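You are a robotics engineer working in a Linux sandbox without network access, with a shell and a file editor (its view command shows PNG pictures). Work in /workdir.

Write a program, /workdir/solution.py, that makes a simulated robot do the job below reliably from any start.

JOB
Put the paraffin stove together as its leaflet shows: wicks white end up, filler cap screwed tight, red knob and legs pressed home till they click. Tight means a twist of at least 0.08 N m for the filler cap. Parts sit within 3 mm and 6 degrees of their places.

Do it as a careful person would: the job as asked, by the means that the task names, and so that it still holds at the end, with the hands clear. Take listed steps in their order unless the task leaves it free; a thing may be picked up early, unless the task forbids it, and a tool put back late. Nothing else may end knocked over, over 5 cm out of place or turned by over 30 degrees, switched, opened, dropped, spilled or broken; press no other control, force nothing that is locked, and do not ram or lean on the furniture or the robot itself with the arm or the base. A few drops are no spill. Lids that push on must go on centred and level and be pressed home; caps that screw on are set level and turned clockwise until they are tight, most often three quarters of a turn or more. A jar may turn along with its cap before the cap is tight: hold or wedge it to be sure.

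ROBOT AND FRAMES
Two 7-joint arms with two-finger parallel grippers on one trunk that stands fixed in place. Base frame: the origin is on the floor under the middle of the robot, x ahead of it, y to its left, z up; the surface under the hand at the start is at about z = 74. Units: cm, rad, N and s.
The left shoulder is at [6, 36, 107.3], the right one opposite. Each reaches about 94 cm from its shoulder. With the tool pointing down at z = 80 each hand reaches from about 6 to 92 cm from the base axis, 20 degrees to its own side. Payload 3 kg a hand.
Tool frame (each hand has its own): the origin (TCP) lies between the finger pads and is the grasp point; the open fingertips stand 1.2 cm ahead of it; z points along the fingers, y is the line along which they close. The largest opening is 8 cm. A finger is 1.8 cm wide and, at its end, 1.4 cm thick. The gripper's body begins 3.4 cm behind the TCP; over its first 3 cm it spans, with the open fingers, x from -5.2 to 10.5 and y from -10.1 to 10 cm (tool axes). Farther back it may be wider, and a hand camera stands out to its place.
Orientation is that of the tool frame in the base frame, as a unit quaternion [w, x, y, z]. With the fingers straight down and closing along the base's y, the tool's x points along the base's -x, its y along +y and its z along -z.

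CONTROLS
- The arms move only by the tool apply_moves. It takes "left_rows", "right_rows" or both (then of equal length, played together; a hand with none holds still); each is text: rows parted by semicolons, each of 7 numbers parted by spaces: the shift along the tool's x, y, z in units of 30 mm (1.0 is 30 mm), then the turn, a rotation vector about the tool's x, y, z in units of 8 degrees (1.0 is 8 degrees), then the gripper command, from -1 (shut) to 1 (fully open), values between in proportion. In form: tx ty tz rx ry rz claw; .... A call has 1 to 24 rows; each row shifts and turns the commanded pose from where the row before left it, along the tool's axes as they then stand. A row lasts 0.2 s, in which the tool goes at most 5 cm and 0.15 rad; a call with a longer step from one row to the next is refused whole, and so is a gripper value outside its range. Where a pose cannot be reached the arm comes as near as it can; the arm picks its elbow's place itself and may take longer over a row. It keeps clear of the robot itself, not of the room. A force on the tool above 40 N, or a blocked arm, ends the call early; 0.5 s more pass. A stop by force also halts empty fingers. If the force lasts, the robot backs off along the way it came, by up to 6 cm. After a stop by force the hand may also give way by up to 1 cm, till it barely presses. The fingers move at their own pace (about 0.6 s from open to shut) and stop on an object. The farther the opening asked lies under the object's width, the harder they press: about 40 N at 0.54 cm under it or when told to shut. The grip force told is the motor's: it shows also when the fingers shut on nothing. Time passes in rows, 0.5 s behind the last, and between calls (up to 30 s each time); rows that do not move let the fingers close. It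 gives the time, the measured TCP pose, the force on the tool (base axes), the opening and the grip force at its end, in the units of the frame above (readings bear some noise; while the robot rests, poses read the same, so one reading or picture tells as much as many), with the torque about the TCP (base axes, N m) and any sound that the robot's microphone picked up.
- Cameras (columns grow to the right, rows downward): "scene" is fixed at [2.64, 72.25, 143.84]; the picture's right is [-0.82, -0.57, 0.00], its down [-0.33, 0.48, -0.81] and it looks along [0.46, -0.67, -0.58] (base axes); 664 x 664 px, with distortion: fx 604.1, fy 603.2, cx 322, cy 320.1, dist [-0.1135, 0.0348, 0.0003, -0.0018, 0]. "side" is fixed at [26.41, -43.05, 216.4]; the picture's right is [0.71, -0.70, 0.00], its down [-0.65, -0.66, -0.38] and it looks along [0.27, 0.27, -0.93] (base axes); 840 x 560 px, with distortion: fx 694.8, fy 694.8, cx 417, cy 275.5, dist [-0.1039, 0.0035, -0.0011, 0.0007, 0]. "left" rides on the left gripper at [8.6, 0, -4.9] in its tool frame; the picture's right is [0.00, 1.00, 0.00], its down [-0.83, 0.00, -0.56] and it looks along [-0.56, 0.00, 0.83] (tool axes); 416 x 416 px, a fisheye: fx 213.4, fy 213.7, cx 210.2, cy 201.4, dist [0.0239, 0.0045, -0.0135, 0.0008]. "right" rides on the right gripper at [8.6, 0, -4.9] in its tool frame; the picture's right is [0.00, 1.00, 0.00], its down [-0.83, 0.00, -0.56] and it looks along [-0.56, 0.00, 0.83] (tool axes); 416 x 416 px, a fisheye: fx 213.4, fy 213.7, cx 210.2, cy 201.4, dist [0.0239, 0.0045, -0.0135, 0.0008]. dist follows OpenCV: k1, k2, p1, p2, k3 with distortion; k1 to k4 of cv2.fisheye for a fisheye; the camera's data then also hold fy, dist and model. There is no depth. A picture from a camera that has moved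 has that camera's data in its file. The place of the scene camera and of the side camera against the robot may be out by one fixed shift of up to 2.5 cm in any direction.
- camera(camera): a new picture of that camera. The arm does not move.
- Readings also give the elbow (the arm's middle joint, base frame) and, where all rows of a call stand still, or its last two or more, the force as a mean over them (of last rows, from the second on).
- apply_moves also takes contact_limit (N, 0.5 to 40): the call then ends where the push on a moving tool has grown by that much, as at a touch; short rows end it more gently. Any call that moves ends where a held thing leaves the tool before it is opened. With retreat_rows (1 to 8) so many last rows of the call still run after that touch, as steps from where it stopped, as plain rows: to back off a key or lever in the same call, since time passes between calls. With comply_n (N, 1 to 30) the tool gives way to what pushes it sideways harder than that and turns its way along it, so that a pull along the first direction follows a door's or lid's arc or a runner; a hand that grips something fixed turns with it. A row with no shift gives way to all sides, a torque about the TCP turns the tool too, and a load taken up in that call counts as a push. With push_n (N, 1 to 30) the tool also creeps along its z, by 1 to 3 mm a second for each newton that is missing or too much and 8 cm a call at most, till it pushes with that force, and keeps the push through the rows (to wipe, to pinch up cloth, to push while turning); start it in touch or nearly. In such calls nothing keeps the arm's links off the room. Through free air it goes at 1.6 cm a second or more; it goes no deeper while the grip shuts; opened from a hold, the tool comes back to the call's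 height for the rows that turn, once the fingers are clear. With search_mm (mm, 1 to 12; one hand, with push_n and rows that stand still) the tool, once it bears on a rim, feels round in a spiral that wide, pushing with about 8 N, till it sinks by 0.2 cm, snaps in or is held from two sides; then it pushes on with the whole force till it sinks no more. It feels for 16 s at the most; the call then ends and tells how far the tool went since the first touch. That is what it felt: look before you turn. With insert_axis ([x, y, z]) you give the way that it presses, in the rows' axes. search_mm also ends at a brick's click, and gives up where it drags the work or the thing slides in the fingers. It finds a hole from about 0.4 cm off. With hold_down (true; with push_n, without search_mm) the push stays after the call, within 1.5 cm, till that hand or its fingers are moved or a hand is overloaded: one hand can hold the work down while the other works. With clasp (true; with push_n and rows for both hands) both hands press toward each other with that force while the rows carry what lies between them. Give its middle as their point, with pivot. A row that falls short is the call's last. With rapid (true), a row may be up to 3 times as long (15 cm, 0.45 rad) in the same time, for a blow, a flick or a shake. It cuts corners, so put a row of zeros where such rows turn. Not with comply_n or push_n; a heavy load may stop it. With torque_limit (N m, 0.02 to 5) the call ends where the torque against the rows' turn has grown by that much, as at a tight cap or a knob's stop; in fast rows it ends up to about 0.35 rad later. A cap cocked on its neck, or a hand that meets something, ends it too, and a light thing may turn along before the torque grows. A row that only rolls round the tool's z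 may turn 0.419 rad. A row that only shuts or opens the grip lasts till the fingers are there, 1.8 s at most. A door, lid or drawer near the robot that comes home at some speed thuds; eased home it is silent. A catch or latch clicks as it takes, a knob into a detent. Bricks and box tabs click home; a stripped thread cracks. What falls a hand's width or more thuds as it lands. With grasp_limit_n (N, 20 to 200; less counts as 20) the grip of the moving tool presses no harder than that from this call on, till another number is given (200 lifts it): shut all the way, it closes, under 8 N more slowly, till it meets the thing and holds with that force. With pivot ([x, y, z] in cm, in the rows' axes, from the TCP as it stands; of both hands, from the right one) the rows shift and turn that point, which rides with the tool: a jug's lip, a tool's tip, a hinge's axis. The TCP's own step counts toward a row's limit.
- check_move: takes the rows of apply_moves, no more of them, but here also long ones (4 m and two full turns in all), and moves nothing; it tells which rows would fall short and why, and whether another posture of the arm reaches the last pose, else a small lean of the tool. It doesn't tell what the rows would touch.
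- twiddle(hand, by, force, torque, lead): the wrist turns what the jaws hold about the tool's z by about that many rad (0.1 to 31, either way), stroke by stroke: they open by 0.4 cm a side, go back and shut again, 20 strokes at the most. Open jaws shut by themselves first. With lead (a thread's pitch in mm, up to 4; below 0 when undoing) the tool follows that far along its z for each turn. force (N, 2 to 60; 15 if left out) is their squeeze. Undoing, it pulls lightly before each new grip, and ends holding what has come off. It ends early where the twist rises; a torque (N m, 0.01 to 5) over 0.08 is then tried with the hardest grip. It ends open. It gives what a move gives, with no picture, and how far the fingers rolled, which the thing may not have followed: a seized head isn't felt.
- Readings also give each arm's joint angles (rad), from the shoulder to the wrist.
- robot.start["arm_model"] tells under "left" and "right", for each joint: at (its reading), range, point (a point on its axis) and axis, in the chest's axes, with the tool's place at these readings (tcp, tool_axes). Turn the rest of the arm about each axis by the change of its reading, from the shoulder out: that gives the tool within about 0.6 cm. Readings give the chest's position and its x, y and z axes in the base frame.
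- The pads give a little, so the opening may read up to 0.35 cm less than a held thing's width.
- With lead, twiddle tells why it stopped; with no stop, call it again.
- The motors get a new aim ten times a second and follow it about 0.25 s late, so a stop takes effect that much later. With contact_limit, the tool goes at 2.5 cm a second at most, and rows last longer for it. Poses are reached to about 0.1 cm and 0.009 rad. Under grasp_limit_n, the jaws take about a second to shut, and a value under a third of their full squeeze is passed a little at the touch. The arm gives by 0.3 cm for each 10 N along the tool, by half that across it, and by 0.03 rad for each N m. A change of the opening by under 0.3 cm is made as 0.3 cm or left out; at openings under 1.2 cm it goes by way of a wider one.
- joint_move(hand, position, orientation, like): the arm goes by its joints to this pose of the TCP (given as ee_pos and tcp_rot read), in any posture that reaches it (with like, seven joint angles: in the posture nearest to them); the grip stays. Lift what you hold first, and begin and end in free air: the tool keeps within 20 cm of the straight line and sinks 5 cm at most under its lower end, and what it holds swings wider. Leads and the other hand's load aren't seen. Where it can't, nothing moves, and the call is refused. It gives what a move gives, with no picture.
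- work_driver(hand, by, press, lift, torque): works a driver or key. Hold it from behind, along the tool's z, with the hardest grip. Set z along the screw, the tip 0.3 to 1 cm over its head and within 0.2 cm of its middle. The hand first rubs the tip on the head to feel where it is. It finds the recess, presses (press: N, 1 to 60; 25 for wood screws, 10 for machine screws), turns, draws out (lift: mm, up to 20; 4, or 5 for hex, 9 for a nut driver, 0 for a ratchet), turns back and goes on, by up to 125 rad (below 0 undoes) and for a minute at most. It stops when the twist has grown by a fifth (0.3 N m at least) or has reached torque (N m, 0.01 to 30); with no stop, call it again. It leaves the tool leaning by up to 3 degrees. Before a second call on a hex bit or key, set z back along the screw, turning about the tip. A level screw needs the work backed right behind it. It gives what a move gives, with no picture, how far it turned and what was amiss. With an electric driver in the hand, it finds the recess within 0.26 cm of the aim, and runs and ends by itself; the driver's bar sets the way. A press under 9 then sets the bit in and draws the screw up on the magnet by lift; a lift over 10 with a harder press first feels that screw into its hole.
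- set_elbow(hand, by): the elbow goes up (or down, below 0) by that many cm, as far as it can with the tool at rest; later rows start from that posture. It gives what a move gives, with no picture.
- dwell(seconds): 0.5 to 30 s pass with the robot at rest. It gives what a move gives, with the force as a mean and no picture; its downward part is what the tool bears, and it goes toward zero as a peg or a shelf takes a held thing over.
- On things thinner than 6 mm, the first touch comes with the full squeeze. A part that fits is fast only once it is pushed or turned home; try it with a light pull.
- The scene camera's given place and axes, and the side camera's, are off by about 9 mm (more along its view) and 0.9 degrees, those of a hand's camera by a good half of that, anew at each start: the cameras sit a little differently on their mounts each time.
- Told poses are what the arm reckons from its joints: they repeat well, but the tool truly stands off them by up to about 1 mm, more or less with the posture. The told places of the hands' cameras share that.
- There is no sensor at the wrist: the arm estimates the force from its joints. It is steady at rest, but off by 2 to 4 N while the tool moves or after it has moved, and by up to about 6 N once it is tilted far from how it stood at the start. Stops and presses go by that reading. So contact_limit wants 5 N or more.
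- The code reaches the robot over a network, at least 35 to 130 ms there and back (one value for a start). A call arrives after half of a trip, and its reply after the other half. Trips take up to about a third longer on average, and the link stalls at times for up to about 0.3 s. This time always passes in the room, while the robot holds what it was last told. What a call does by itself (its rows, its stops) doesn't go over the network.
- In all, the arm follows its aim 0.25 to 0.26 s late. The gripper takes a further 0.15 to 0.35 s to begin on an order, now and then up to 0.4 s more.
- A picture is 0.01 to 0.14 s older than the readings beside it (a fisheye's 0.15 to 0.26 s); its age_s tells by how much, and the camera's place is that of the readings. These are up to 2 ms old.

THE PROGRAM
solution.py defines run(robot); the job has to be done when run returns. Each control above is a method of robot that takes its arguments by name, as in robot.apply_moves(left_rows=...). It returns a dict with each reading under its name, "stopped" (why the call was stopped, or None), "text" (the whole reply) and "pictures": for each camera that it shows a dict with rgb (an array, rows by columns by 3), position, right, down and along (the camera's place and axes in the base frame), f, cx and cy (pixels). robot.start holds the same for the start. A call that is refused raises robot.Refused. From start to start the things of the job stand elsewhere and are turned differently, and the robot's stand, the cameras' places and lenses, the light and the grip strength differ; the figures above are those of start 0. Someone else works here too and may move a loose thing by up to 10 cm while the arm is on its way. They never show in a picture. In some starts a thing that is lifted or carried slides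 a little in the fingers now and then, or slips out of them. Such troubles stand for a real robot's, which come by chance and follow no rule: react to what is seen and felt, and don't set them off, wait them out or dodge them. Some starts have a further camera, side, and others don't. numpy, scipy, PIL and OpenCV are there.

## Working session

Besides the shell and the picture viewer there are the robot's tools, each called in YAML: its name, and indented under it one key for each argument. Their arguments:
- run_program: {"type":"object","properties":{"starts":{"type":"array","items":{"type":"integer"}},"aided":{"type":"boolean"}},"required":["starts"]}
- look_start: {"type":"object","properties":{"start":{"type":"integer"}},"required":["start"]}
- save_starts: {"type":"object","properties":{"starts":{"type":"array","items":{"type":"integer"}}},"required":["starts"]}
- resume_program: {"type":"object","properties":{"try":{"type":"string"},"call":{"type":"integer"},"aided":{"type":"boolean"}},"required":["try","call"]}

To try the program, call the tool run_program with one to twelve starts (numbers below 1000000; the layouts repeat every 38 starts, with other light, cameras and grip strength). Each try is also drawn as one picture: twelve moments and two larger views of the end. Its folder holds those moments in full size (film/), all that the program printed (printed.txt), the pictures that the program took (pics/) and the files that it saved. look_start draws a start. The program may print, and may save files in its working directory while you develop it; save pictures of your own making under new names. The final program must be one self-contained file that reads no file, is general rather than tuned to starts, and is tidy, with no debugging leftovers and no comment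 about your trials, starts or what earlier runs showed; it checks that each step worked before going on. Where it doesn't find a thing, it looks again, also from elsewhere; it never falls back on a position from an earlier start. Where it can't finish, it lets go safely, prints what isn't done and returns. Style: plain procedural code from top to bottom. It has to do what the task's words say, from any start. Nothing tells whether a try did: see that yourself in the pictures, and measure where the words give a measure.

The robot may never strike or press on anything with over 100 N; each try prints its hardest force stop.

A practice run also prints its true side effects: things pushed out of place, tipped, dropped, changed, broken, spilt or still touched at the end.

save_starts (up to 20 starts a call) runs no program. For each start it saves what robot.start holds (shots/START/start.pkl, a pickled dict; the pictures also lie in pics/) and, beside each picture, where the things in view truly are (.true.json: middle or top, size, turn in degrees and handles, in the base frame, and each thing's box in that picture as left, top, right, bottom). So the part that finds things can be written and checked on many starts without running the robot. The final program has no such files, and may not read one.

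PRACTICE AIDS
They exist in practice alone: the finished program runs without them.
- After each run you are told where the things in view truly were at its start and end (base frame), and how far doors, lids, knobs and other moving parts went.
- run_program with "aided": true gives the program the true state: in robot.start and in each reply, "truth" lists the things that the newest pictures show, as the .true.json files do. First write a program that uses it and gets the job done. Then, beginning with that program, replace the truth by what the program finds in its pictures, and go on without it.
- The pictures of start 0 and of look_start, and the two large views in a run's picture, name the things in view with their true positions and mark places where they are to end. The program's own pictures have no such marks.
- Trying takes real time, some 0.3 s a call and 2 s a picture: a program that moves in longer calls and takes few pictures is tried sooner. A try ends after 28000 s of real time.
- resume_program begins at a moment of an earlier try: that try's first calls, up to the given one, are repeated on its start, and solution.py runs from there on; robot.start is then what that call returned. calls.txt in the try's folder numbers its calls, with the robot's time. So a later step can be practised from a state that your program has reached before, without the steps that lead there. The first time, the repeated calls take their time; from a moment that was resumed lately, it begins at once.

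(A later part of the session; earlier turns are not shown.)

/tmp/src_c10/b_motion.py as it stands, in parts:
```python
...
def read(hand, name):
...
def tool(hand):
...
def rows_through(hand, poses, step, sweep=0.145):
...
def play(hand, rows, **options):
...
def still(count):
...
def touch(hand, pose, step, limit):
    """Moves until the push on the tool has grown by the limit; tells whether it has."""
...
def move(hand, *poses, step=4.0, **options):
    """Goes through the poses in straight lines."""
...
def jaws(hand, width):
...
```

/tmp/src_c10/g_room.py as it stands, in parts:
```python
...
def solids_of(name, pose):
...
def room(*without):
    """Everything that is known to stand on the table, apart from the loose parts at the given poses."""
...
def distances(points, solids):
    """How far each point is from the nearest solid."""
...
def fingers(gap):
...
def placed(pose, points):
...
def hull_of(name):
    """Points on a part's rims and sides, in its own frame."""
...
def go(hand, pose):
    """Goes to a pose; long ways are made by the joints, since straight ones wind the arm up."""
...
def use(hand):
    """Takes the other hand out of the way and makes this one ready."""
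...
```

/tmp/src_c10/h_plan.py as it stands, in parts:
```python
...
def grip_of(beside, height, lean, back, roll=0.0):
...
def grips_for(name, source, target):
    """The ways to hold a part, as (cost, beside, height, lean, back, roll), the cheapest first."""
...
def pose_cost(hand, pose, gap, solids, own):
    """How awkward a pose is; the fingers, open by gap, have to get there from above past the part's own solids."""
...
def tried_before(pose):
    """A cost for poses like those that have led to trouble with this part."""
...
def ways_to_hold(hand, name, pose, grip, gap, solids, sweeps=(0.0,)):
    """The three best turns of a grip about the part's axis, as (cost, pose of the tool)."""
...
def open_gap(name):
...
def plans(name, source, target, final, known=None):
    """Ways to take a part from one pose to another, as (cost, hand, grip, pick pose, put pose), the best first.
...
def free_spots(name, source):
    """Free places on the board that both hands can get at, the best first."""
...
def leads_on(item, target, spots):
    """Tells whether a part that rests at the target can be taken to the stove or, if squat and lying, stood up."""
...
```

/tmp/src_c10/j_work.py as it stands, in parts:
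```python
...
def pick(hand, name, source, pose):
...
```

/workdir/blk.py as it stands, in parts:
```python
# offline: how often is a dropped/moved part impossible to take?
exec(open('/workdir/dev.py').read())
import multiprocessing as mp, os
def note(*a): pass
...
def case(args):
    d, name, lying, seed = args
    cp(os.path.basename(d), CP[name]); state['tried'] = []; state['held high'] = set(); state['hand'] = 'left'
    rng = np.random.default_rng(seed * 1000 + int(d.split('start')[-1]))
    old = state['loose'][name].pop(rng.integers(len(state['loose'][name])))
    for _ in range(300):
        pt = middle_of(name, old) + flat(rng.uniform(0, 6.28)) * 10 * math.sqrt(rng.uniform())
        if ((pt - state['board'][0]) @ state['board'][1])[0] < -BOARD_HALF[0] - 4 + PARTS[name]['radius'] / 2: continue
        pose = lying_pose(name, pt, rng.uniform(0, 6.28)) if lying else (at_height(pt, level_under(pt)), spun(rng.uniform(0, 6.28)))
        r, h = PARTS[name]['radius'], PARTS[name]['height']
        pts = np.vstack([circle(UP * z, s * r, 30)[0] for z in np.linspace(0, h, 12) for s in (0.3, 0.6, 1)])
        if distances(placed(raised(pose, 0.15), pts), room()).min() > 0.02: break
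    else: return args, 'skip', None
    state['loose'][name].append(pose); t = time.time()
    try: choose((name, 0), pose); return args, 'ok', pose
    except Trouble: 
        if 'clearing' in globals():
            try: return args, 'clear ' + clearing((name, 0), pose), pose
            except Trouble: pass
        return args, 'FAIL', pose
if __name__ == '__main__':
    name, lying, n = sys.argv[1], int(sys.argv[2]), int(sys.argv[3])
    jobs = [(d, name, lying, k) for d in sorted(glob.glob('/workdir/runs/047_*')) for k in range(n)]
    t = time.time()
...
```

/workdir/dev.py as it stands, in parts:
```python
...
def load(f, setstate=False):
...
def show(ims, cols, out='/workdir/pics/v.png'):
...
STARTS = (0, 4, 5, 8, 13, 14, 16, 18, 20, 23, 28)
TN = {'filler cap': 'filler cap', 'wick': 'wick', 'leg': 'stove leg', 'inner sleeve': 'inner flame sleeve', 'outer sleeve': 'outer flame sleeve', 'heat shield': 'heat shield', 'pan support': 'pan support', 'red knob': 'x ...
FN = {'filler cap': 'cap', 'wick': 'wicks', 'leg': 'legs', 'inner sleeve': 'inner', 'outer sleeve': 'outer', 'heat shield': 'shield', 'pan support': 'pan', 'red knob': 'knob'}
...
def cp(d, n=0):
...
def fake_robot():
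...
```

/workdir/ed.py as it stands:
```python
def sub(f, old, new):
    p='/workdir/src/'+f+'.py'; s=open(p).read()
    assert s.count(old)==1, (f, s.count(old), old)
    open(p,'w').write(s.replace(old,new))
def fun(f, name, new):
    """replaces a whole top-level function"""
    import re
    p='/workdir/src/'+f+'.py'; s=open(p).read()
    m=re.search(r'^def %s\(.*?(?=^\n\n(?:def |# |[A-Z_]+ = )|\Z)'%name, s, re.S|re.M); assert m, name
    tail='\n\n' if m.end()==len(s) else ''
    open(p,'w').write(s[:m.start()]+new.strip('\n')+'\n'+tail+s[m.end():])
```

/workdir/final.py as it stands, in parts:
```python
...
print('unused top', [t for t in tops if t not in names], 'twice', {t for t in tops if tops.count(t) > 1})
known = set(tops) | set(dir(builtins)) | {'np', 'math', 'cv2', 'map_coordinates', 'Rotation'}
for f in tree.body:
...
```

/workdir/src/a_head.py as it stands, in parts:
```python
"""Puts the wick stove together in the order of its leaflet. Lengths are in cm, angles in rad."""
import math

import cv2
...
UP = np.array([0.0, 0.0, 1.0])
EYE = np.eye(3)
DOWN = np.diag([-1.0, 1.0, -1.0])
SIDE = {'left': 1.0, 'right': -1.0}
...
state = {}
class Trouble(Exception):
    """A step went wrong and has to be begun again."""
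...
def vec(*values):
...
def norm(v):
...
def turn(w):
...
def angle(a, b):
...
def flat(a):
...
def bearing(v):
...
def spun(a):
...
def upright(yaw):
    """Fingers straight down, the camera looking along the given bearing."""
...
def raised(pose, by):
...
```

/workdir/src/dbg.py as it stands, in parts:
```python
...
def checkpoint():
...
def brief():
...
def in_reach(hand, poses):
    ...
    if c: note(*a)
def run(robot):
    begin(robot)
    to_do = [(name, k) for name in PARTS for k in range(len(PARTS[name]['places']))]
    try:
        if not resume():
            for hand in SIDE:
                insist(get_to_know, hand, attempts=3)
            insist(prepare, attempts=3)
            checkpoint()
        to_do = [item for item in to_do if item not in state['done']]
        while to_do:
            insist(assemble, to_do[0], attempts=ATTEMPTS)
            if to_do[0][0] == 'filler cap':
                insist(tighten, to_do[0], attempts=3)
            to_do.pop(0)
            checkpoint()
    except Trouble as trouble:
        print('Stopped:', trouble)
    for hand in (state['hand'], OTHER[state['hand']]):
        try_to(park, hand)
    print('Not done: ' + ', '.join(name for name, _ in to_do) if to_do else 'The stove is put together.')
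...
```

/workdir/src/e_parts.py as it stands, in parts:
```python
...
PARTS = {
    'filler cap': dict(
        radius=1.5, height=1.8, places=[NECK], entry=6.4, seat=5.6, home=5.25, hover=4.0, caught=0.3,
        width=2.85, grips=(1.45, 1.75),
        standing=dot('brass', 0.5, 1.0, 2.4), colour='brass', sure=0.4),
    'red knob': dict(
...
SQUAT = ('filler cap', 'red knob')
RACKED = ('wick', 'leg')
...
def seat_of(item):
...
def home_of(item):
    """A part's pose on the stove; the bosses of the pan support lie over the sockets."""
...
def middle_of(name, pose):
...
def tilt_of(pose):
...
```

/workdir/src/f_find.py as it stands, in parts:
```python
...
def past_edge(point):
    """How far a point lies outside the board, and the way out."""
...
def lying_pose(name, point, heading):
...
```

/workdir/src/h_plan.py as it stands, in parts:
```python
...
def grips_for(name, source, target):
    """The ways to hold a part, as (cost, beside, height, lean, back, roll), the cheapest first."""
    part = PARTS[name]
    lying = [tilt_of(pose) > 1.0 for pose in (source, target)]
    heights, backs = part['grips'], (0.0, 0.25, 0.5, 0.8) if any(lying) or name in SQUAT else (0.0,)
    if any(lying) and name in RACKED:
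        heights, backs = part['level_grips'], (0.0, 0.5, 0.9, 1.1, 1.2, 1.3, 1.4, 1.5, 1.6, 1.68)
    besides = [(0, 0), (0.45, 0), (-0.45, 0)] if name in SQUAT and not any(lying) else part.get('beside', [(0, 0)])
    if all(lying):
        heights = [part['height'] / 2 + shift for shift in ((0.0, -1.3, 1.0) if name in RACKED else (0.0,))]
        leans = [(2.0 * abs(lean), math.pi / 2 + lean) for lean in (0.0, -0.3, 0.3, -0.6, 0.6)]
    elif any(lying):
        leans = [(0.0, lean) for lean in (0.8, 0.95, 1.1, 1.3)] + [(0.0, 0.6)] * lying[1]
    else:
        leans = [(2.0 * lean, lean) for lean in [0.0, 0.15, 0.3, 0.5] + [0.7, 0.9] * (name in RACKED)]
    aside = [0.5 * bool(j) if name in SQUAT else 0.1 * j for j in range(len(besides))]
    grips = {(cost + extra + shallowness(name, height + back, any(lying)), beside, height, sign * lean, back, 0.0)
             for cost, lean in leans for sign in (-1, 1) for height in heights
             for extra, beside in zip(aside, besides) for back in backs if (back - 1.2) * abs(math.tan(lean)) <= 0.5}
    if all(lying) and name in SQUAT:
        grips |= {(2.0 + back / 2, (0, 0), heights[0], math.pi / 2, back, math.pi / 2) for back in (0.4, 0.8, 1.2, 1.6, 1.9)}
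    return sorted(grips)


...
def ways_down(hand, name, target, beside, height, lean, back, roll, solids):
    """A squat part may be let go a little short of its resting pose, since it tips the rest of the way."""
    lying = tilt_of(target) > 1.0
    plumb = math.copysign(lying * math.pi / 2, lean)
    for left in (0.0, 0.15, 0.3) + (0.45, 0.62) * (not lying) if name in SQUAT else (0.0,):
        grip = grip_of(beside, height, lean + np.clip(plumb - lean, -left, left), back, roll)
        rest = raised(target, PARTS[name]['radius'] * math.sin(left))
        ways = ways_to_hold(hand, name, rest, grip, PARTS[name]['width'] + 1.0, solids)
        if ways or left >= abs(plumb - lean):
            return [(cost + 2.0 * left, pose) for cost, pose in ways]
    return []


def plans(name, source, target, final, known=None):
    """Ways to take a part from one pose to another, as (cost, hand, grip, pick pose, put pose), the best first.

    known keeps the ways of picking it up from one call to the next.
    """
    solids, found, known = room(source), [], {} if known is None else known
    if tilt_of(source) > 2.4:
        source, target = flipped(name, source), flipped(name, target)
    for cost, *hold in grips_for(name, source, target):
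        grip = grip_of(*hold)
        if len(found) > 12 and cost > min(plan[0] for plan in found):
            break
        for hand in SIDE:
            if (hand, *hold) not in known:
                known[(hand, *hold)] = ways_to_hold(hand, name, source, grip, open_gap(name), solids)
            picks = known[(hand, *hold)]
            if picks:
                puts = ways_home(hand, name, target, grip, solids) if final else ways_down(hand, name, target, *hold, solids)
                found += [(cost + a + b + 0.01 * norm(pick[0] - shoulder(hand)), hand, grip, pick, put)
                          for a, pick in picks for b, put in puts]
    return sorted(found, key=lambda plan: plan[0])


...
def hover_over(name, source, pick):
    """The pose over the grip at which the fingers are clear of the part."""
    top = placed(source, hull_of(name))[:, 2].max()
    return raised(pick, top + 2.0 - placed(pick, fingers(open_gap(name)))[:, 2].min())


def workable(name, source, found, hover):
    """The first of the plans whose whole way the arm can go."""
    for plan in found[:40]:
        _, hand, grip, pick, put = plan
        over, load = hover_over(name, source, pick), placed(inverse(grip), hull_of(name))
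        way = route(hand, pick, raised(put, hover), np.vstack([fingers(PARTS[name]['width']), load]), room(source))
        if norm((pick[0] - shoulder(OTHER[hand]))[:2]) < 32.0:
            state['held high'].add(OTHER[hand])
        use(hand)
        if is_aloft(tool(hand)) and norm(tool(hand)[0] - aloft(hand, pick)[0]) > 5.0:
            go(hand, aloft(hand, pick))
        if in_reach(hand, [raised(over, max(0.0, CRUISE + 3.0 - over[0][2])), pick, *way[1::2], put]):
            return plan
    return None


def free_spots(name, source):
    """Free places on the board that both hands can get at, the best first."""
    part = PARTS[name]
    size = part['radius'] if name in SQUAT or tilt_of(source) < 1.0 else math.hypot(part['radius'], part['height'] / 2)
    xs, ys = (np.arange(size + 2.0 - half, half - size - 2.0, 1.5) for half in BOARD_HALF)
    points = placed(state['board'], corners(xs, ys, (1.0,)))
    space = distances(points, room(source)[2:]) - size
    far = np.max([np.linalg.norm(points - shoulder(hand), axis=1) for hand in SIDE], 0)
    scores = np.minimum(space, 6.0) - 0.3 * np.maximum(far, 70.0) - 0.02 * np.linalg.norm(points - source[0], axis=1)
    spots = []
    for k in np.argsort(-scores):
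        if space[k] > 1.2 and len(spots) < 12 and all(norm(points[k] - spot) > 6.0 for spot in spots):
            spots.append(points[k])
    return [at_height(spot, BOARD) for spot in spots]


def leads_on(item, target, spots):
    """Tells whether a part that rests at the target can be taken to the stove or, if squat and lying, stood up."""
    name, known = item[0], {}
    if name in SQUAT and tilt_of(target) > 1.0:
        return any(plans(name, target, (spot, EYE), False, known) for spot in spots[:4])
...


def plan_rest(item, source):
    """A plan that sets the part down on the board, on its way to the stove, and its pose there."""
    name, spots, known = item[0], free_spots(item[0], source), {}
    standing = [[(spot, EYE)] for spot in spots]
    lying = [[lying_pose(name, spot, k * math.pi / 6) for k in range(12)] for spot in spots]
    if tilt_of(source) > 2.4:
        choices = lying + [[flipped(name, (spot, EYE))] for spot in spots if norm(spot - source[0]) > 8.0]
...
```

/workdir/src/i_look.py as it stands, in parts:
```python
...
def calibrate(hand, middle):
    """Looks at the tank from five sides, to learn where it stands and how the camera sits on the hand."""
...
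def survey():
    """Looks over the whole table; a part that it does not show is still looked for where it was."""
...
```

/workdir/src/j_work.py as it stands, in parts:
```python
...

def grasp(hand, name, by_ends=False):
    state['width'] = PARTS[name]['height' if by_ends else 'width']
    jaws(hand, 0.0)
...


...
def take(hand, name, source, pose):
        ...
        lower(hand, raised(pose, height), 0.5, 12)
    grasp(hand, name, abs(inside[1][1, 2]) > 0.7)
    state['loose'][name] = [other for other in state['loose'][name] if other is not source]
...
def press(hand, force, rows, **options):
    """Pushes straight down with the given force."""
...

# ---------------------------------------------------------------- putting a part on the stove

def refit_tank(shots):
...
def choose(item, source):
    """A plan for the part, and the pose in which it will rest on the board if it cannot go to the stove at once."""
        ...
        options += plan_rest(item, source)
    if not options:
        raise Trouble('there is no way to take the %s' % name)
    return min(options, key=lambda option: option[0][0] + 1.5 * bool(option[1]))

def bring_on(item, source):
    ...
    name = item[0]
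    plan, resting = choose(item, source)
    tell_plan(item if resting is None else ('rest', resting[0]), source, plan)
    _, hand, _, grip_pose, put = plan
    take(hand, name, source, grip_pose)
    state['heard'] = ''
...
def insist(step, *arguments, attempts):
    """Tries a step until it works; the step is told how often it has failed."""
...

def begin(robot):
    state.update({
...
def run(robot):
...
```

View /workdir/pics/v.png

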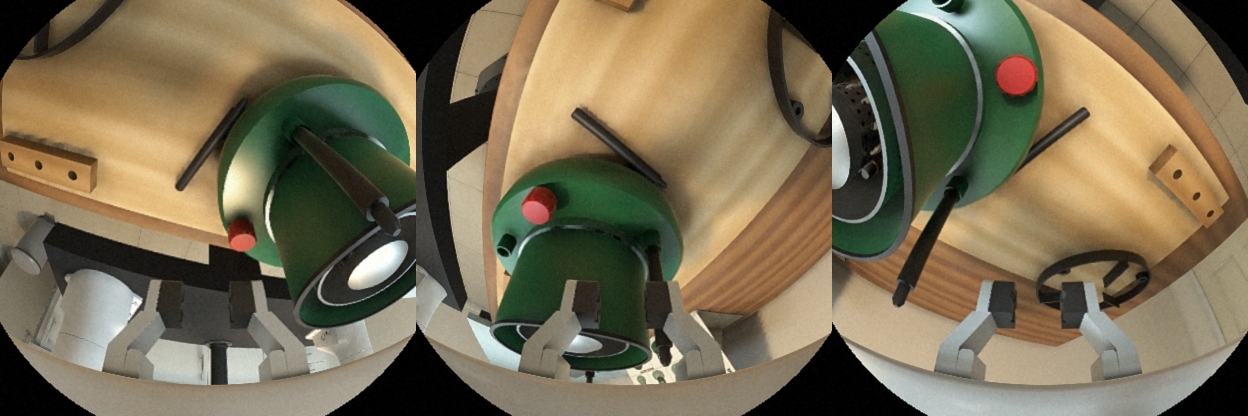

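```bash
cd /workdir; cat > /tmp/e4.py <<'EOF'
exec(open('/workdir/ed.py').read())
s = open('/workdir/src/h_plan.py').read().rstrip('\n')
s += '''


def can_take(name, pose, solids):
    return any(ways_to_hold(hand, name, pose, grip_of(*hold), open_gap(name), solids)
               for _, *hold in grips_for(name, pose, pose)[:40] for hand in SIDE)


def slides(name, source, solids):
    """The straight, free ways to where a part could be gripped, with its poses there; a lying one slides along its axis."""
    middle, heading, lying = middle_of(name, source), bearing(source[1][:, 2]), 0.6 < tilt_of(source) < 2.4
    found = []
    for way in [flat(heading + a) for a in np.arange(0.0, 6.2, math.pi if lying else math.pi / 6)]:
        places = []
        for length in np.arange(2.0, 17.0, 1.5):
            point = middle + way * length
            target = lying_pose(name, point, heading) if lying else (source[0] + way * length, source[1])
            if (past_edge(point)[0] > max(-1.0, past_edge(middle)[0]) or len(places) == 3
                    or distances(placed(raised(target, 0.3), hull_of(name)), solids).min() < -0.15):
                break
            places += [(way * length, target)] * can_take(name, target, solids)
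        found += [(3.0 / (k + 1) + 0.1 * norm(place[0]), *place) for k, place in enumerate(places)]
    return sorted(found, key=lambda slide: slide[0])


def presses(name, source, way, solids):
    """The poses in which the shut fingers can press on a part and draw it along, as (cost, hand, pose), the best first."""
    part, own, found = PARTS[name], np.array(solids_of(name, source)), []
    rise = part['radius'] if 0.6 < tilt_of(source) < 2.4 else part['height'] / 2
    for shift in [shift for shift in (0.0, -2.2, 2.2, -4.4, 4.4) if abs(shift) < 0.36 * part['height']]:
        top = middle_of(name, source) + source[1][:, 2] * shift + UP * rise
        for hand, yaw, lean in itertools.product(SIDE, np.arange(24) * math.pi / 12, (0.0, -0.3, 0.3, -0.6, 0.6)):
            R = upright(yaw) @ turn([0.0, lean, 0.0])
            poses = [(top - R @ [-0.9 * np.sign(lean), 0.0, 1.2] + way * share, R) for share in np.linspace(0.0, 1.0, 5)]
            if distances(np.vstack([placed(pose, fingers(0.0)) for pose in poses]), solids).min() > 0.3:
                cost = max(pose_cost(hand, pose, 0.0, solids, own) for pose in poses) + tried_before(poses[0])
                found.append((cost + abs(lean) + 0.05 * abs(shift), hand, poses[0]))
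    return sorted((press for press in found if press[0] < math.inf), key=lambda press: press[0])


def plan_slide(name, source):
    """A way to draw a part clear of what keeps the hand from it, as (hand, pose of the tool, way, the part's new pose)."""
    solids = room(source)
    for _, way, target in slides(name, source, solids) if name in RACKED + SQUAT or 'lying' in PARTS[name] else ():
        for _, hand, pose in presses(name, source, way, solids)[:8]:
            use(hand)
            if in_reach(hand, [raised(pose, 15.0), pose, (pose[0] + way, pose[1])]):
                return hand, pose, way, target
    raise Trouble('there is no way to take the %s' % name)
'''
s = s.replace("for press in found if press[0] < math.inf), key=lambda press: press[0])", "for entry in found if entry[0] < math.inf), key=lambda entry: entry[0])").replace("sorted((press for entry", "sorted((entry for entry")
open('/workdir/src/h_plan.py', 'w').write(s + '\n\n')
sub('a_head', 'import math\n', 'import itertools\nimport math\n')
sub('j_work', '''    if not options:
        raise Trouble('there is no way to take the %s' % name)
    return min(options, key=lambda option: option[0][0] + 1.5 * bool(option[1]))''', '''    return min(options, key=lambda option: option[0][0] + 1.5 * bool(option[1]), default=(None, None))''')
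sub('j_work', '''    plan, resting = choose(item, source)
''', '''    plan, resting = choose(item, source)
    if not plan:
        return draw_clear(name, source)
''')
sub('j_work', '''# ---------------------------------------------------------------- putting a part on the stove
''', '''def draw_clear(name, source):
    """Presses the shut fingers on a part that cannot be gripped where it is and draws it to where it can."""
    hand, pose, way, target = plan_slide(name, source)
    note('NOTE slide', hand, pose[0], way, 'lean %.2f' % angle(-UP, pose[1][:, 2]))
    state['tried'].append(pose)
    jaws(hand, 0.0)
    go(hand, raised(pose, 3.0))
    if touch(hand, raised(pose, 0.8), 0.5, 10) or not touch(hand, raised(pose, -0.8), 0.2, 5):
        raise Trouble('the fingers did not come down on the %s' % name)
    note('NOTE on it', tool(hand)[0] - pose[0], read(hand, 'ft_force'))
    rows = rows_through(hand, [(tool(hand)[0] + way, pose[1])], 0.3)
    play(hand, still(3) + rows + still(2), push_n=8, insert_axis=list(-pose[1][2]))
    note('NOTE slid', tool(hand)[0] - pose[0], read(hand, 'ft_force'), brief())
    move(hand, raised(tool(hand), 4.0), step=0.3)
    jaws(hand, 8.0)
    state['loose'][name] = [target if other is source else other for other in state['loose'][name]]


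# ---------------------------------------------------------------- putting a part on the stove
''')
EOF
python3 /tmp/e4.py; tail -c 200 src/h_plan.py | cat -A | tail -4; tail -c 100 src/g_room.py | cat -A | tail -4; python3 final.py
python3 - <<'EOF'
s=open('/workdir/blk.py').read()
s=s.replace("""    try: choose((name, 0), pose); return args, 'ok', pose
    except Trouble: 
        if 'clearing' in globals():
            try: return args, 'clear ' + clearing((name, 0), pose), pose
            except Trouble: pass
        return args, 'FAIL', pose""", """    if choose((name, 0), pose)[0]: return args, 'ok', pose
    try: hand, tp, way, target = plan_slide(name, pose)
    except Trouble: return args, 'FAIL', pose
    state['loose'][name][-1] = target
    return args, 'slide ok' if choose((name, 0), target)[0] else 'slide FAIL', pose""")
s=s.replace("""        if ((pt - state['board'][0])""", """        if lying == 2: pt = state['tank'][0] + flat(rng.uniform(0, 6.28)) * rng.uniform(12.5, 17)
        if ((pt - state['board'][0])""")
open('/workdir/blk.py','w').write(s)
EOF
timeout 550 python3 blk.py leg 2 3
```

```text
                return hand, pose, way, target$
    raise Trouble('there is no way to take the %s' % name)$
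$
$
    go(hand, pose)$
    return look(hand)$
$
$
unused top ['run'] twice set()
UNKNOWN presses {'itertools'}
unused local get_to_know {'attempt'}
unused local prepare {'attempt'}
2152 lines; long: []
leg lyinglying {'slide ok': 17, 'FAIL': 8, 'ok': 9, 'slide FAIL': 2} 161 s
```

```bash
cd /workdir; sed -i "s/'np', 'math'/'np', 'itertools', 'math'/" final.py; cat > blkv.py <<'EOF'
exec(open('/workdir/dev.py').read())
import os
def note(*a): pass
CP = {'filler cap': 0, 'red knob': 1, 'inner sleeve': 10, 'outer sleeve': 11, 'heat shield': 12, 'leg': 13, 'pan support': 16}
R = pickle.load(open(sys.argv[1], 'rb')); ims = []
for (d, name, lying, seed), res, pose in R:
    if 'FAIL' not in res: continue
    cp(os.path.basename(d), CP[name])
    rng = np.random.default_rng(seed * 1000 + int(d.split('start')[-1])); state['loose'][name].pop(rng.integers(len(state['loose'][name])))
    m = middle_of(name, pose); xs = np.arange(20, -20, -0.2)
    P = np.stack([*np.meshgrid(m[0] + xs, m[1] + xs, indexing='ij'), np.zeros((200, 200))], -1).reshape(-1, 3)
    im = np.zeros((200 * 200, 3), np.uint8); S = room()
    for z, c in ((74.5, 70), (76, 120), (79, 180), (84, 250)): im[distances(P + UP * z, S) < 0] = c
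    im[distances(P + UP * m[2], np.array(solids_of(name, pose))) < 0] = (0, 0, 255)
    im = im.reshape(200, 200, 3).copy(); cv2.putText(im, '%s %d %s x%.0f' % (d.split('start')[-1], seed, res[:5], m[0]), (2, 12), 0, 0.4, (0, 255, 255), 1); ims.append(cv2.copyMakeBorder(im, 1, 1, 1, 1, 0, value=(255, 0, 0)))
show(ims, 5)
EOF
python3 blkv.py /tmp/blk_leg_2.pkl
```

```text
(no output)
```

View /workdir/pics/v.png

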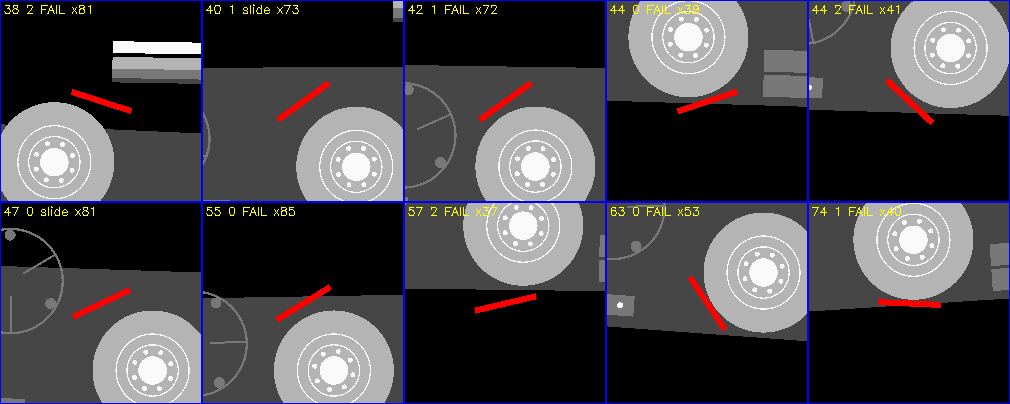

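```bash
cd /workdir; cat > /tmp/e5.py <<'EOF'
exec(open('/workdir/ed.py').read())
sub('h_plan', """        heights = [part['height'] / 2 + shift for shift in ((0.0, -1.3, 1.0) if name in RACKED else (0.0,))]
        leans = [(2.0 * abs(lean), math.pi / 2 + lean) for lean in (0.0, -0.3, 0.3, -0.6, 0.6)]
""", """        shifts = [0.0] + [-1.3, 1.0] * (name in RACKED) + [-3.3, 2.8, -5.2, 4.2] * (name == 'leg')
        heights = [part['height'] / 2 + shift for shift in shifts]
        leans = [(2.0 * abs(lean), math.pi / 2 + lean) for lean in [0.0, -0.3, 0.3, -0.6, 0.6] + [-0.9, 0.9] * (name == 'leg')]
""")
EOF
python3 /tmp/e5.py; timeout 570 python3 blk.py leg 2 3;  python3 blkv.py /tmp/blk_leg_2.pkl
```

```text
leg lyinglying {'ok': 20, 'slide ok': 8, 'FAIL': 6, 'slide FAIL': 2} 183 s
```

```bash
cd /workdir; cat > /tmp/t.py <<'EOF'
exec(open('/workdir/dev.py').read())
import os
def note(*a): pass
fake_robot()
R = pickle.load(open('/tmp/blk_leg_2.pkl', 'rb'))
for (d, name, lying, seed), res, pose in R:
    if 'FAIL' not in res: continue
    cp(os.path.basename(d), 13); state['tried'] = []; state['held high'] = set(); state['hand'] = 'left'
    rng = np.random.default_rng(seed * 1000 + int(d.split('start')[-1])); state['loose'][name].pop(rng.integers(len(state['loose'][name])))
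    state['loose'][name].append(pose); S = room(pose)
    sl = slides(name, pose, S)
    n = sum(bool(ways_to_hold(hand, name, pose, grip_of(*hold), open_gap(name), S)) for _, *hold in grips_for(name, pose, pose) for hand in SIDE)
    print(d.split('start')[-1], seed, res, middle_of(name, pose), 'picks', n, 'slides', [(round(norm(s[1]), 1), len(presses(name, pose, s[1], S))) for s in sl])
EOF
timeout 500 python3 /tmp/t.py
```

```text
38 2 FAIL [81.091 -2.113 74.57 ] picks 0 slides []
40 1 slide FAIL [73.378 16.756 75.77 ] picks 0 slides [(9.5, 10), (9.5, 66), (8.0, 18), (8.0, 68), (6.5, 25), (6.5, 72)]
42 1 FAIL [72.206  2.099 75.77 ] picks 0 slides []
44 0 FAIL [38.896  0.433 75.77 ] picks 0 slides []
47 0 slide FAIL [80.984 22.651 75.77 ] picks 0 slides [(8.0, 30), (6.5, 37), (5.0, 43)]
55 0 FAIL [84.981  1.119 75.77 ] picks 0 slides []
63 0 FAIL [53.051 19.248 75.77 ] picks 0 slides []
74 1 FAIL [40.182  0.608 75.77 ] picks 0 slides [(12.5, 0), (11.0, 0), (9.5, 0)]
```

```bash
cd /workdir; cat > /tmp/t.py <<'EOF'
exec(open('/workdir/dev.py').read())
import os
def note(*a): pass
fake_robot()
R = pickle.load(open('/tmp/blk_leg_2.pkl', 'rb'))
for (d, name, lying, seed), res, pose in R:
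    if 'slide FAIL' not in res: continue
    cp(os.path.basename(d), 13); state['tried'] = []; state['held high'] = set(); state['hand'] = 'left'
    rng = np.random.default_rng(seed * 1000 + int(d.split('start')[-1])); state['loose'][name].pop(rng.integers(len(state['loose'][name])))
    state['loose'][name].append(pose); S = room(pose)
    hand, tp, way, target = plan_slide(name, pose); state['loose'][name][-1] = target
    print(d[-3:], middle_of(name, target), state['tank'][0], 'picks', [(hand, np.round(hold[1:4], 2).tolist()) for _, *hold in grips_for(name, target, target) for hand in SIDE if ways_to_hold(hand, name, target, grip_of(*hold), open_gap(name), S)][:5])
    spots = free_spots(name, target); print('spots', [s[:2].round(0).tolist() for s in spots]); known = {}
    for spot in spots:
        o = [(plans(name, target, t, False, known), t) for t in [lying_pose(name, spot, k * math.pi / 6) for k in range(12)]]
        print(spot, ''.join('-' if not f else 'Y' if leads_on((name, 0), t, spots) else 'n' for f, t in o))
EOF
timeout 500 python3 /tmp/t.py
```

```text
t40 [78.968  9.075 75.77 ] [60.327  6.203 75.232] picks [('left', [5.0, -1.57, 1.2]), ('left', [9.1, -1.87, 1.2]), ('left', [9.1, -1.87, 1.3])]
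spots [[71.0, -16.0], [71.0, -22.0], [71.0, 26.0], [69.0, -28.0], [63.0, 27.0]]
[ 70.871 -16.274  75.2  ] ------------
[ 70.91  -22.274  75.2  ] ------------
[70.601 25.725 75.2  ] nn-n--nnnnnn
[ 69.449 -28.283  75.2  ] ------------
[63.091 27.177 75.2  ] nnn---nnnnnn
t47 [77.551 29.877 75.77 ] [67.584 12.434 75.206] picks [('left', [5.0, 1.57, 1.2])]
spots [[77.0, -10.0], [77.0, -18.0], [72.0, -22.0], [70.0, 32.0]]
[ 77.187 -10.398  75.2  ] ------------
[ 76.943 -17.894  75.2  ] ------------
[ 72.299 -22.245  75.2  ] ------------
[69.556 31.872 75.2  ] nnnnnnnnnn--
```

```bash
cd /workdir; cat > /tmp/t.py <<'EOF'
exec(open('/workdir/dev.py').read())
import os, multiprocessing as mp
def note(*a): pass
fake_robot()
def job(d):
    out = []
    for k in range(3):
        cp(os.path.basename(d), 13); state['tried'] = []; state['held high'] = set(); state['hand'] = 'left'
        name = 'leg'; src = state['loose'][name][0]; state['loose'][name] = []
        state['done'] |= {('leg', j) for j in range(3) if j != k}
        pose = lying_pose(name, src[0] + vec(8, 0, 0), 0.0)
        spots = free_spots(name, pose); best = {}
        for spot in spots[:8]:
            for j in range(0, 12, 2):
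                for p in plans(name, lying_pose(name, spot, j * math.pi / 6), home_of((name, k)), True)[:1]:
                    side = ('L' if spot[1] > state['tank'][0][1] else 'R') + p[1][0]
                    best.setdefault(side, []).append(p[0])
        out.append('k%d b%4.0f n%d %s' % (k, math.degrees(bearing(seat_of((name, k)) - state['tank'][0])), len(spots), {s: (len(v), round(min(v), 1)) for s, v in best.items()}))
    return '%s %s | ' % (d[-2:], state['tank'][0][:2].round(0)) + ' | '.join(out)
with mp.Pool(2) as P:
    for l in P.imap(job, sorted(glob.glob('/workdir/runs/047_*'))): print(l.replace('np.float64', '').replace("'", ''), flush=True)
EOF
timeout 570 python3 /tmp/t.py
```

```text
38 [69.  7.] | k0 b  28 n6 {Rl: (10, (4.2))} | k1 b 148 n6 {Rr: (25, (1.9)), Lr: (3, (2.2))} | k2 b -92 n6 {Rr: (24, (1.8)), Rl: (2, 2.7), Lr: (3, (1.9)), Ll: (1, (7.1))}
40 [60.  6.] | k0 b -59 n5 {Rr: (18, (1.8))} | k1 b  61 n5 {Rl: (2, (3.2)), Ll: (9, (1.8))} | k2 b-179 n5 {Rr: (18, (2.1)), Ll: (9, 3.0)}
42 [59. -4.] | k0 b -61 n3 {Rr: (18, (1.8))} | k1 b  59 n3 {} | k2 b 179 n3 {Rr: (18, (2.4))}
44 [52.  4.] | k0 b -61 n3 {Rr: (18, (1.7))} | k1 b  59 n3 {Rl: (6, (2.3))} | k2 b 179 n3 {Rr: (17, (2.0)), Rl: (1, (2.3))}
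47 [68. 12.] | k0 b -62 n4 {Rr: (16, 2.0), Ll: (1, (9.1))} | k1 b  58 n4 {Rl: (4, (3.6)), Ll: (4, (2.2))} | k2 b 178 n4 {Rr: (16, (2.0)), Ll: (4, (4.6))}
51 [45. 10.] | k0 b -61 n5 {Rr: (14, (1.7)), Rl: (4, (2.0)), Ll: (6, (2.0))} | k1 b  59 n5 {Rl: (13, (1.9)), Ll: (9, (1.6))} | k2 b 179 n5 {Rr: (10, (1.9)), Rl: (8, (2.1)), Ll: (8, (2.1))}
54 [51. -3.] | k0 b -63 n3 {Rr: (18, (1.7))} | k1 b  57 n3 {Rr: (10, (4.3)), Rl: (2, (3.1))} | k2 b 177 n3 {Rr: (18, (2.0))}
55 [72. -5.] | k0 b 130 n3 {Rr: (18, (1.9))} | k1 b-110 n3 {Rr: (18, (2.0))} | k2 b  10 n3 {}
57 [53.  2.] | k0 b -61 n3 {Rr: (18, (1.8))} | k1 b  59 n3 {Rl: (4, (2.5))} | k2 b 179 n3 {Rr: (18, (2.0))}
63 [59.  8.] | k0 b -64 n3 {Rr: (18, (1.8))} | k1 b  56 n3 {Rl: (5, (2.6))} | k2 b 176 n3 {Rr: (18, (2.0))}
68 [55.  6.] | k0 b -60 n3 {Rr: (18, (1.7))} | k1 b  60 n3 {Rl: (5, (2.5))} | k2 b-180 n3 {Rr: (18, (2.0))}
74 [53. -0.] | k0 b -56 n3 {Rr: (18, (1.8))} | k1 b  64 n3 {Rr: (11, (5.6)), Rl: (2, (4.5))} | k2 b-176 n3 {Rr: (18, (2.1))}
```

```bash
cd /workdir; cat > /tmp/e6.py <<'EOF'
exec(open('/workdir/ed.py').read())
sub('h_plan', """    size = part['radius'] if name in SQUAT or tilt_of(source) < 1.0 else math.hypot(part['radius'], part['height'] / 2)
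""", """    size = part['radius'] if name in SQUAT or tilt_of(source) < 1.0 else math.hypot(part['radius'], part['height'] / 2)
    size = min(size, 2.5) if name in RACKED else size
""")
sub('h_plan', "len(spots) < 12 and all(norm(points[k] - spot) > 6.0", "len(spots) < 16 and all(norm(points[k] - spot) > 6.0")
sub('h_plan', '''def leads_on(''', '''def lies_free(name, pose, solids):
    hull = placed(pose, hull_of(name))
    return distances(hull, solids[2:]).min() > 1.0 and max(past_edge(point)[0] for point in hull) < -1.0


def leads_on(''')
sub('h_plan', """    name, spots, known = item[0], free_spots(item[0], source), {}
    standing = [[(spot, EYE)] for spot in spots]
    lying = [[lying_pose(name, spot, k * math.pi / 6) for k in range(12)] for spot in spots]
""", """    name, spots, solids, known = item[0], free_spots(item[0], source), room(source), {}
    standing = [[(spot, EYE)] for spot in spots]
    lying = [[lying_pose(name, spot, k * math.pi / 6) for k in range(12)] for spot in spots]
    lying = [[pose for pose in poses if lies_free(name, pose, solids)] for poses in lying]
""")
sub('j_work', '''def run(robot):
    begin(robot)
    to_do = [(name, k) for name in PARTS for k in range(len(PARTS[name]['places']))]
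''', '''def run(robot):
    begin(robot)
    to_do = [(name, k) for name in PARTS for k in range(len(PARTS[name]['places']))]
''')
sub('j_work', '''        insist(prepare, attempts=3)
''', '''        insist(prepare, attempts=3)
        to_do.sort(key=turn_in_order)
''')
sub('j_work', '''def begin(robot):''', '''def turn_in_order(item):
    """The kinds of part come as in the leaflet; of one kind the far places come first, so that no hand works over a part."""
    return list(PARTS).index(item[0]), -seat_of(item)[0]


def begin(robot):''')
sub('dbg', "        to_do = [item for item in to_do if item not in state['done']]", "        to_do = sorted((item for item in to_do if item not in state['done']), key=turn_in_order)")
s=open('/workdir/blk.py').read()
s=s.replace("'inner sleeve': 10,", "'wick': 2, 'inner sleeve': 10,")
s=s.replace("""    for _ in range(300):""", """    items = sorted([(name, k) for k in range(len(PARTS[name]['places']))], key=turn_in_order if not os.environ.get('OLD') else None); item = items[-1]
    state['done'] |= set(items[:-1]); state['loose'][name] = []
    for _ in range(300):""").replace("choose((name, 0),", "choose(item,")
s=s.replace("        if lying == 2:", "        if lying == 3: pt = middle_of(name, old) + (state['tank'][0] - old[0]) * rng.uniform() + flat(rng.uniform(0, 6.28)) * 12 * math.sqrt(rng.uniform())\n        if lying == 2:")
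open('/workdir/blk.py','w').write(s)
s=open('/workdir/blkv.py').read()
s=s.replace("'inner sleeve': 10,", "'wick': 2, 'inner sleeve': 10,").replace("state['loose'][name].pop(rng.integers(len(state['loose'][name])))", "state['loose'][name] = []")
open('/workdir/blkv.py','w').write(s)
EOF
python3 /tmp/e6.py; (timeout 1500 python3 blk.py leg 2 3; timeout 1500 python3 blk.py leg 3 4; OLD=1 timeout 1500 python3 blk.py wick 3 3;  timeout 1500 python3 blk.py wick 3 3) > /tmp/blk.out 2>&1; cat /tmp/blk.out
```

```text
Still running in the background as job /tmp/bash_jobs.1000/85d4c53cb465 (pid 12375).
```

```bash
cd /workdir; cat > src/e18.py <<'EOF'

import os
def resume():
    state['done'] = {(name, k) for name in PARTS for k in range(len(PARTS[name]['places']))} - {('leg', 2), ('pan support', 0)}
    state['tank'] = vec(44.9, 10.3, 75.2), spun(math.radians(-91))
    for hand in SIDE:
        calibrate(hand, state['tank'][0])
    survey()
    checkpoint()
    return True
if 'slide' in open('/workdir/mode.txt').read():
    _grips_for = grips_for
    def grips_for(name, source, target):
        return [g for g in _grips_for(name, source, target) if not (name == 'leg' and tilt_of(source) > 1 and not 4.5 < g[2] < 9.05)]
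EOF
sleep 420; cat /tmp/blk.out
```

```text
leg lyinglying {'ok': 20, 'slide ok': 9, 'FAIL': 7} 175 s
leg lyinglyinglying {'ok': 47, 'FAIL': 1} 79 s
wick lyinglyinglying {'slide ok': 6, 'ok': 16, 'FAIL': 14} 180 s
wick lyinglyinglying {'slide ok': 6, 'ok': 16, 'FAIL': 14} 186 s
```

```bash
cd /workdir; python3 blkv.py /tmp/blk_wic_3.pkl; cat > /tmp/t.py <<'EOF'
exec(open('/workdir/dev.py').read())
import os
def note(*a): pass
fake_robot()
R = pickle.load(open('/tmp/blk_wic_3.pkl', 'rb'))
for (d, name, lying, seed), res, pose in R:
    if res == 'ok': continue
    cp(os.path.basename(d), 2); state['tried'] = []; state['held high'] = set(); state['hand'] = 'left'
    state['loose'][name] = [pose]; S = room(pose)
    n = [np.round(hold[1:4], 2).tolist() for _, *hold in grips_for(name, pose, pose) for hand in SIDE if ways_to_hold(hand, name, pose, grip_of(*hold), open_gap(name), S)]
    print(d.split('start')[-1], seed, res, middle_of(name, pose), 'tankz %.2f' % state['tank'][0][2], 'picks', len(n), n[:2], can_take(name, pose, S))
EOF
timeout 500 python3 /tmp/t.py
```

```text
38 0 slide ok [59.23  -3.527 75.67 ] tankz 75.17 picks 0 [] False
38 2 FAIL [ 56.928 -31.996  75.67 ] tankz 75.17 picks 0 [] False
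40 1 FAIL [52.953 -5.542 75.67 ] tankz 75.22 picks 0 [] False
42 1 FAIL [ 56.144 -17.662  75.67 ] tankz 75.23 picks 0 [] False
42 2 FAIL [ 60.514 -25.168  75.67 ] tankz 75.23 picks 0 [] False
44 2 FAIL [ 55.069 -11.268  75.67 ] tankz 75.17 picks 0 [] False
47 0 slide ok [69.975 -8.085 75.67 ] tankz 75.23 picks 0 [] False
47 2 slide ok [62.593 -4.953 76.87 ] tankz 75.23 picks 0 [] False
51 0 FAIL [ 39.145 -17.982  76.87 ] tankz 75.20 picks 0 [] False
51 2 FAIL [43.054 -4.415 75.67 ] tankz 75.20 picks 0 [] False
54 1 FAIL [ 43.48  -16.975  75.67 ] tankz 75.22 picks 0 [] False
55 0 FAIL [ 60.601 -19.76   75.67 ] tankz 75.21 picks 0 [] False
55 2 slide ok [ 56.363 -11.803  75.67 ] tankz 75.21 picks 0 [] False
57 1 FAIL [41.785 -8.593 75.67 ] tankz 75.22 picks 0 [] False
68 0 FAIL [63.583 -6.226 75.67 ] tankz 75.20 picks 0 [] False
68 1 FAIL [61.696 -7.844 75.67 ] tankz 75.20 picks 0 [] False
68 2 FAIL [ 51.349 -11.175  76.87 ] tankz 75.20 picks 0 [] False
74 0 FAIL [ 42.458 -10.816  75.67 ] tankz 75.23 picks 11 [[1.05, -1.87, 1.3], [1.05, 1.87, 1.3]] False
74 1 slide ok [ 47.569 -28.566  76.87 ] tankz 75.23 picks 26 [[1.05, -1.87, 1.3], [1.05, -1.87, 1.3]] False
74 2 slide ok [ 51.784 -27.1    76.87 ] tankz 75.23 picks 0 [] False
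```

View /workdir/pics/v.png

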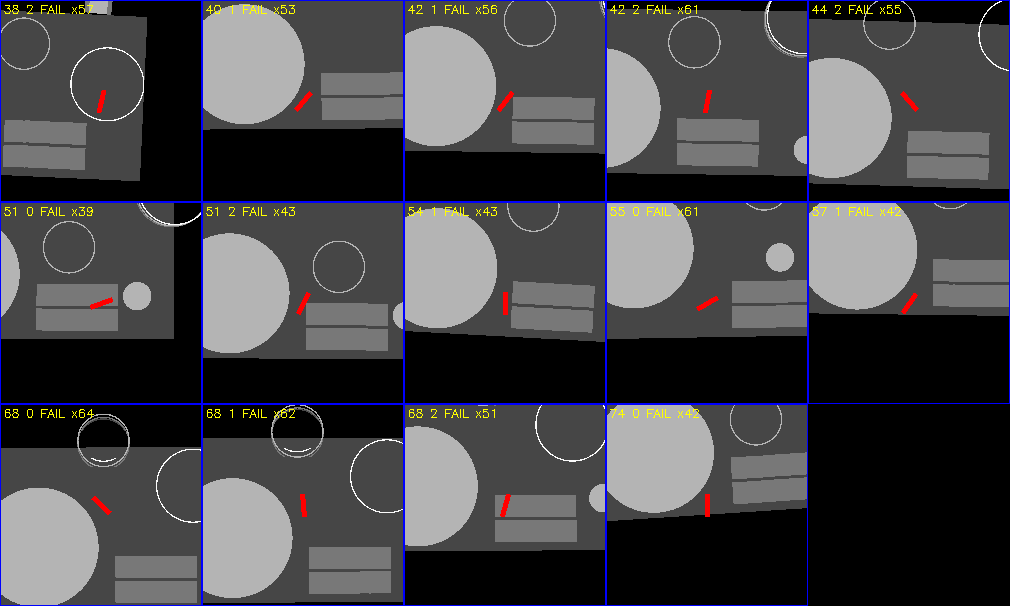

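```bash
cd /workdir; grep -n "open_gap\|\['width'\]\|by_ends" src/[a-z]_*.py | cut -c1-170; cat > /tmp/e7.py <<'EOF'
exec(open('/workdir/ed.py').read())
fun('h_plan', 'open_gap', '''def width_in(name, turned=DOWN):
    """How wide a part is between the fingers, with the tool turned so in the part's frame; it may be held by its ends."""
    return PARTS[name]['height' if abs(turned[2, 1]) > 0.7 else 'width']


def open_gap(name, turned=DOWN):
    return min(8.0, width_in(name, turned) + (1.7 if name in SQUAT + RACKED else 3.0))
''')
sub('h_plan', """    if all(lying) and name in SQUAT:
        grips |= {(2.0 + back / 2, (0, 0), heights[0], math.pi / 2, back, math.pi / 2) for back in (0.4, 0.8, 1.2, 1.6, 1.9)}
""", """    if all(lying) and part['height'] < 6.0:
        grips |= {(2.0 + back / 2 + abs(y), (0, y), heights[0], math.pi / 2, back, math.pi / 2) for y in (0.0, -0.5, 0.5)
                  for back in (0.4, 0.8, 0.9, 1.0, 1.1, 1.2, 1.3, 1.6, 1.9) if back < 0.85 + part['radius']}
""")
sub('h_plan', "ways_to_hold(hand, name, rest, grip, PARTS[name]['width'] + 1.0, solids)", "ways_to_hold(hand, name, rest, grip, width_in(name, grip[1]) + 1.0, solids)")
sub('h_plan', "ways_to_hold(hand, name, source, grip, open_gap(name), solids)", "ways_to_hold(hand, name, source, grip, open_gap(name, grip[1]), solids)")
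sub('h_plan', "placed(pick, fingers(open_gap(name)))", "placed(pick, fingers(open_gap(name, source[1].T @ pick[1])))")
sub('h_plan', "fingers(PARTS[name]['width']), load", "fingers(width_in(name, grip[1])), load")
fun('h_plan', 'can_take', '''def can_take(name, pose, solids):
    grips = [grip_of(*hold) for _, *hold in grips_for(name, pose, pose)]
    return any(ways_to_hold(hand, name, pose, grip, open_gap(name, grip[1]), solids)
               for grip in grips[:40] + [grip for grip in grips if abs(grip[1][2, 1]) > 0.7] for hand in SIDE)
''')
sub('j_work', """def grasp(hand, name, by_ends=False):
    state['width'] = PARTS[name]['height' if by_ends else 'width']""", """def grasp(hand, name, turned=DOWN):
    state['width'] = width_in(name, turned)""")
sub('j_work', """    use(hand)
    jaws(hand, open_gap(name))
    seen =""", """    use(hand)
    jaws(hand, open_gap(name, inside[1].T))
    seen =""")
sub('j_work', "grasp(hand, name, abs(inside[1][1, 2]) > 0.7)", "grasp(hand, name, inside[1].T)")
EOF
python3 /tmp/e7.py; python3 final.py >/dev/null; timeout 560 python3 blk.py wick 3 3; python3 blkv.py /tmp/blk_wic_3.pkl
```

```text
src/h_plan.py:80:def open_gap(name):
src/h_plan.py:81:    return min(8.0, PARTS[name]['width'] + (3.0 if 'wall' in PARTS[name] else 1.7 if name != 'inner sleeve' else 3.0))
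src/h_plan.py:86:    return ways_to_hold(hand, name, home, grip, None if 'wall' in PARTS[name] else PARTS[name]['width'] + 1.0, solids)
src/h_plan.py:96:        ways = ways_to_hold(hand, name, rest, grip, PARTS[name]['width'] + 1.0, solids)
src/h_plan.py:116:                known[(hand, *hold)] = ways_to_hold(hand, name, source, grip, open_gap(name), solids)
src/h_plan.py:140:    return raised(pick, top + 2.0 - placed(pick, fingers(open_gap(name)))[:, 2].min())
src/h_plan.py:148:        way = route(hand, pick, raised(put, hover), np.vstack([fingers(PARTS[name]['width']), load]), room(source))
src/h_plan.py:211:    return any(ways_to_hold(hand, name, pose, grip_of(*hold), open_gap(name), solids)
src/j_work.py:5:    width = state['width']
src/j_work.py:9:def grasp(hand, name, by_ends=False):
src/j_work.py:10:    state['width'] = PARTS[name]['height' if by_ends else 'width']
src/j_work.py:44:    jaws(hand, open_gap(name))
src/j_work.py:335:            jaws(hand, open_gap('filler cap'))
src/j_work.py:345:            for cost, pose in ways_to_hold(hand, name, home_of(item), grip_of((0, 0), height, 0.0, 0.0), open_gap(name), solids,
src/j_work.py:356:    jaws(hand, open_gap(name))
wick lyinglyinglying {'slide ok': 5, 'ok': 24, 'FAIL': 7} 180 s
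```

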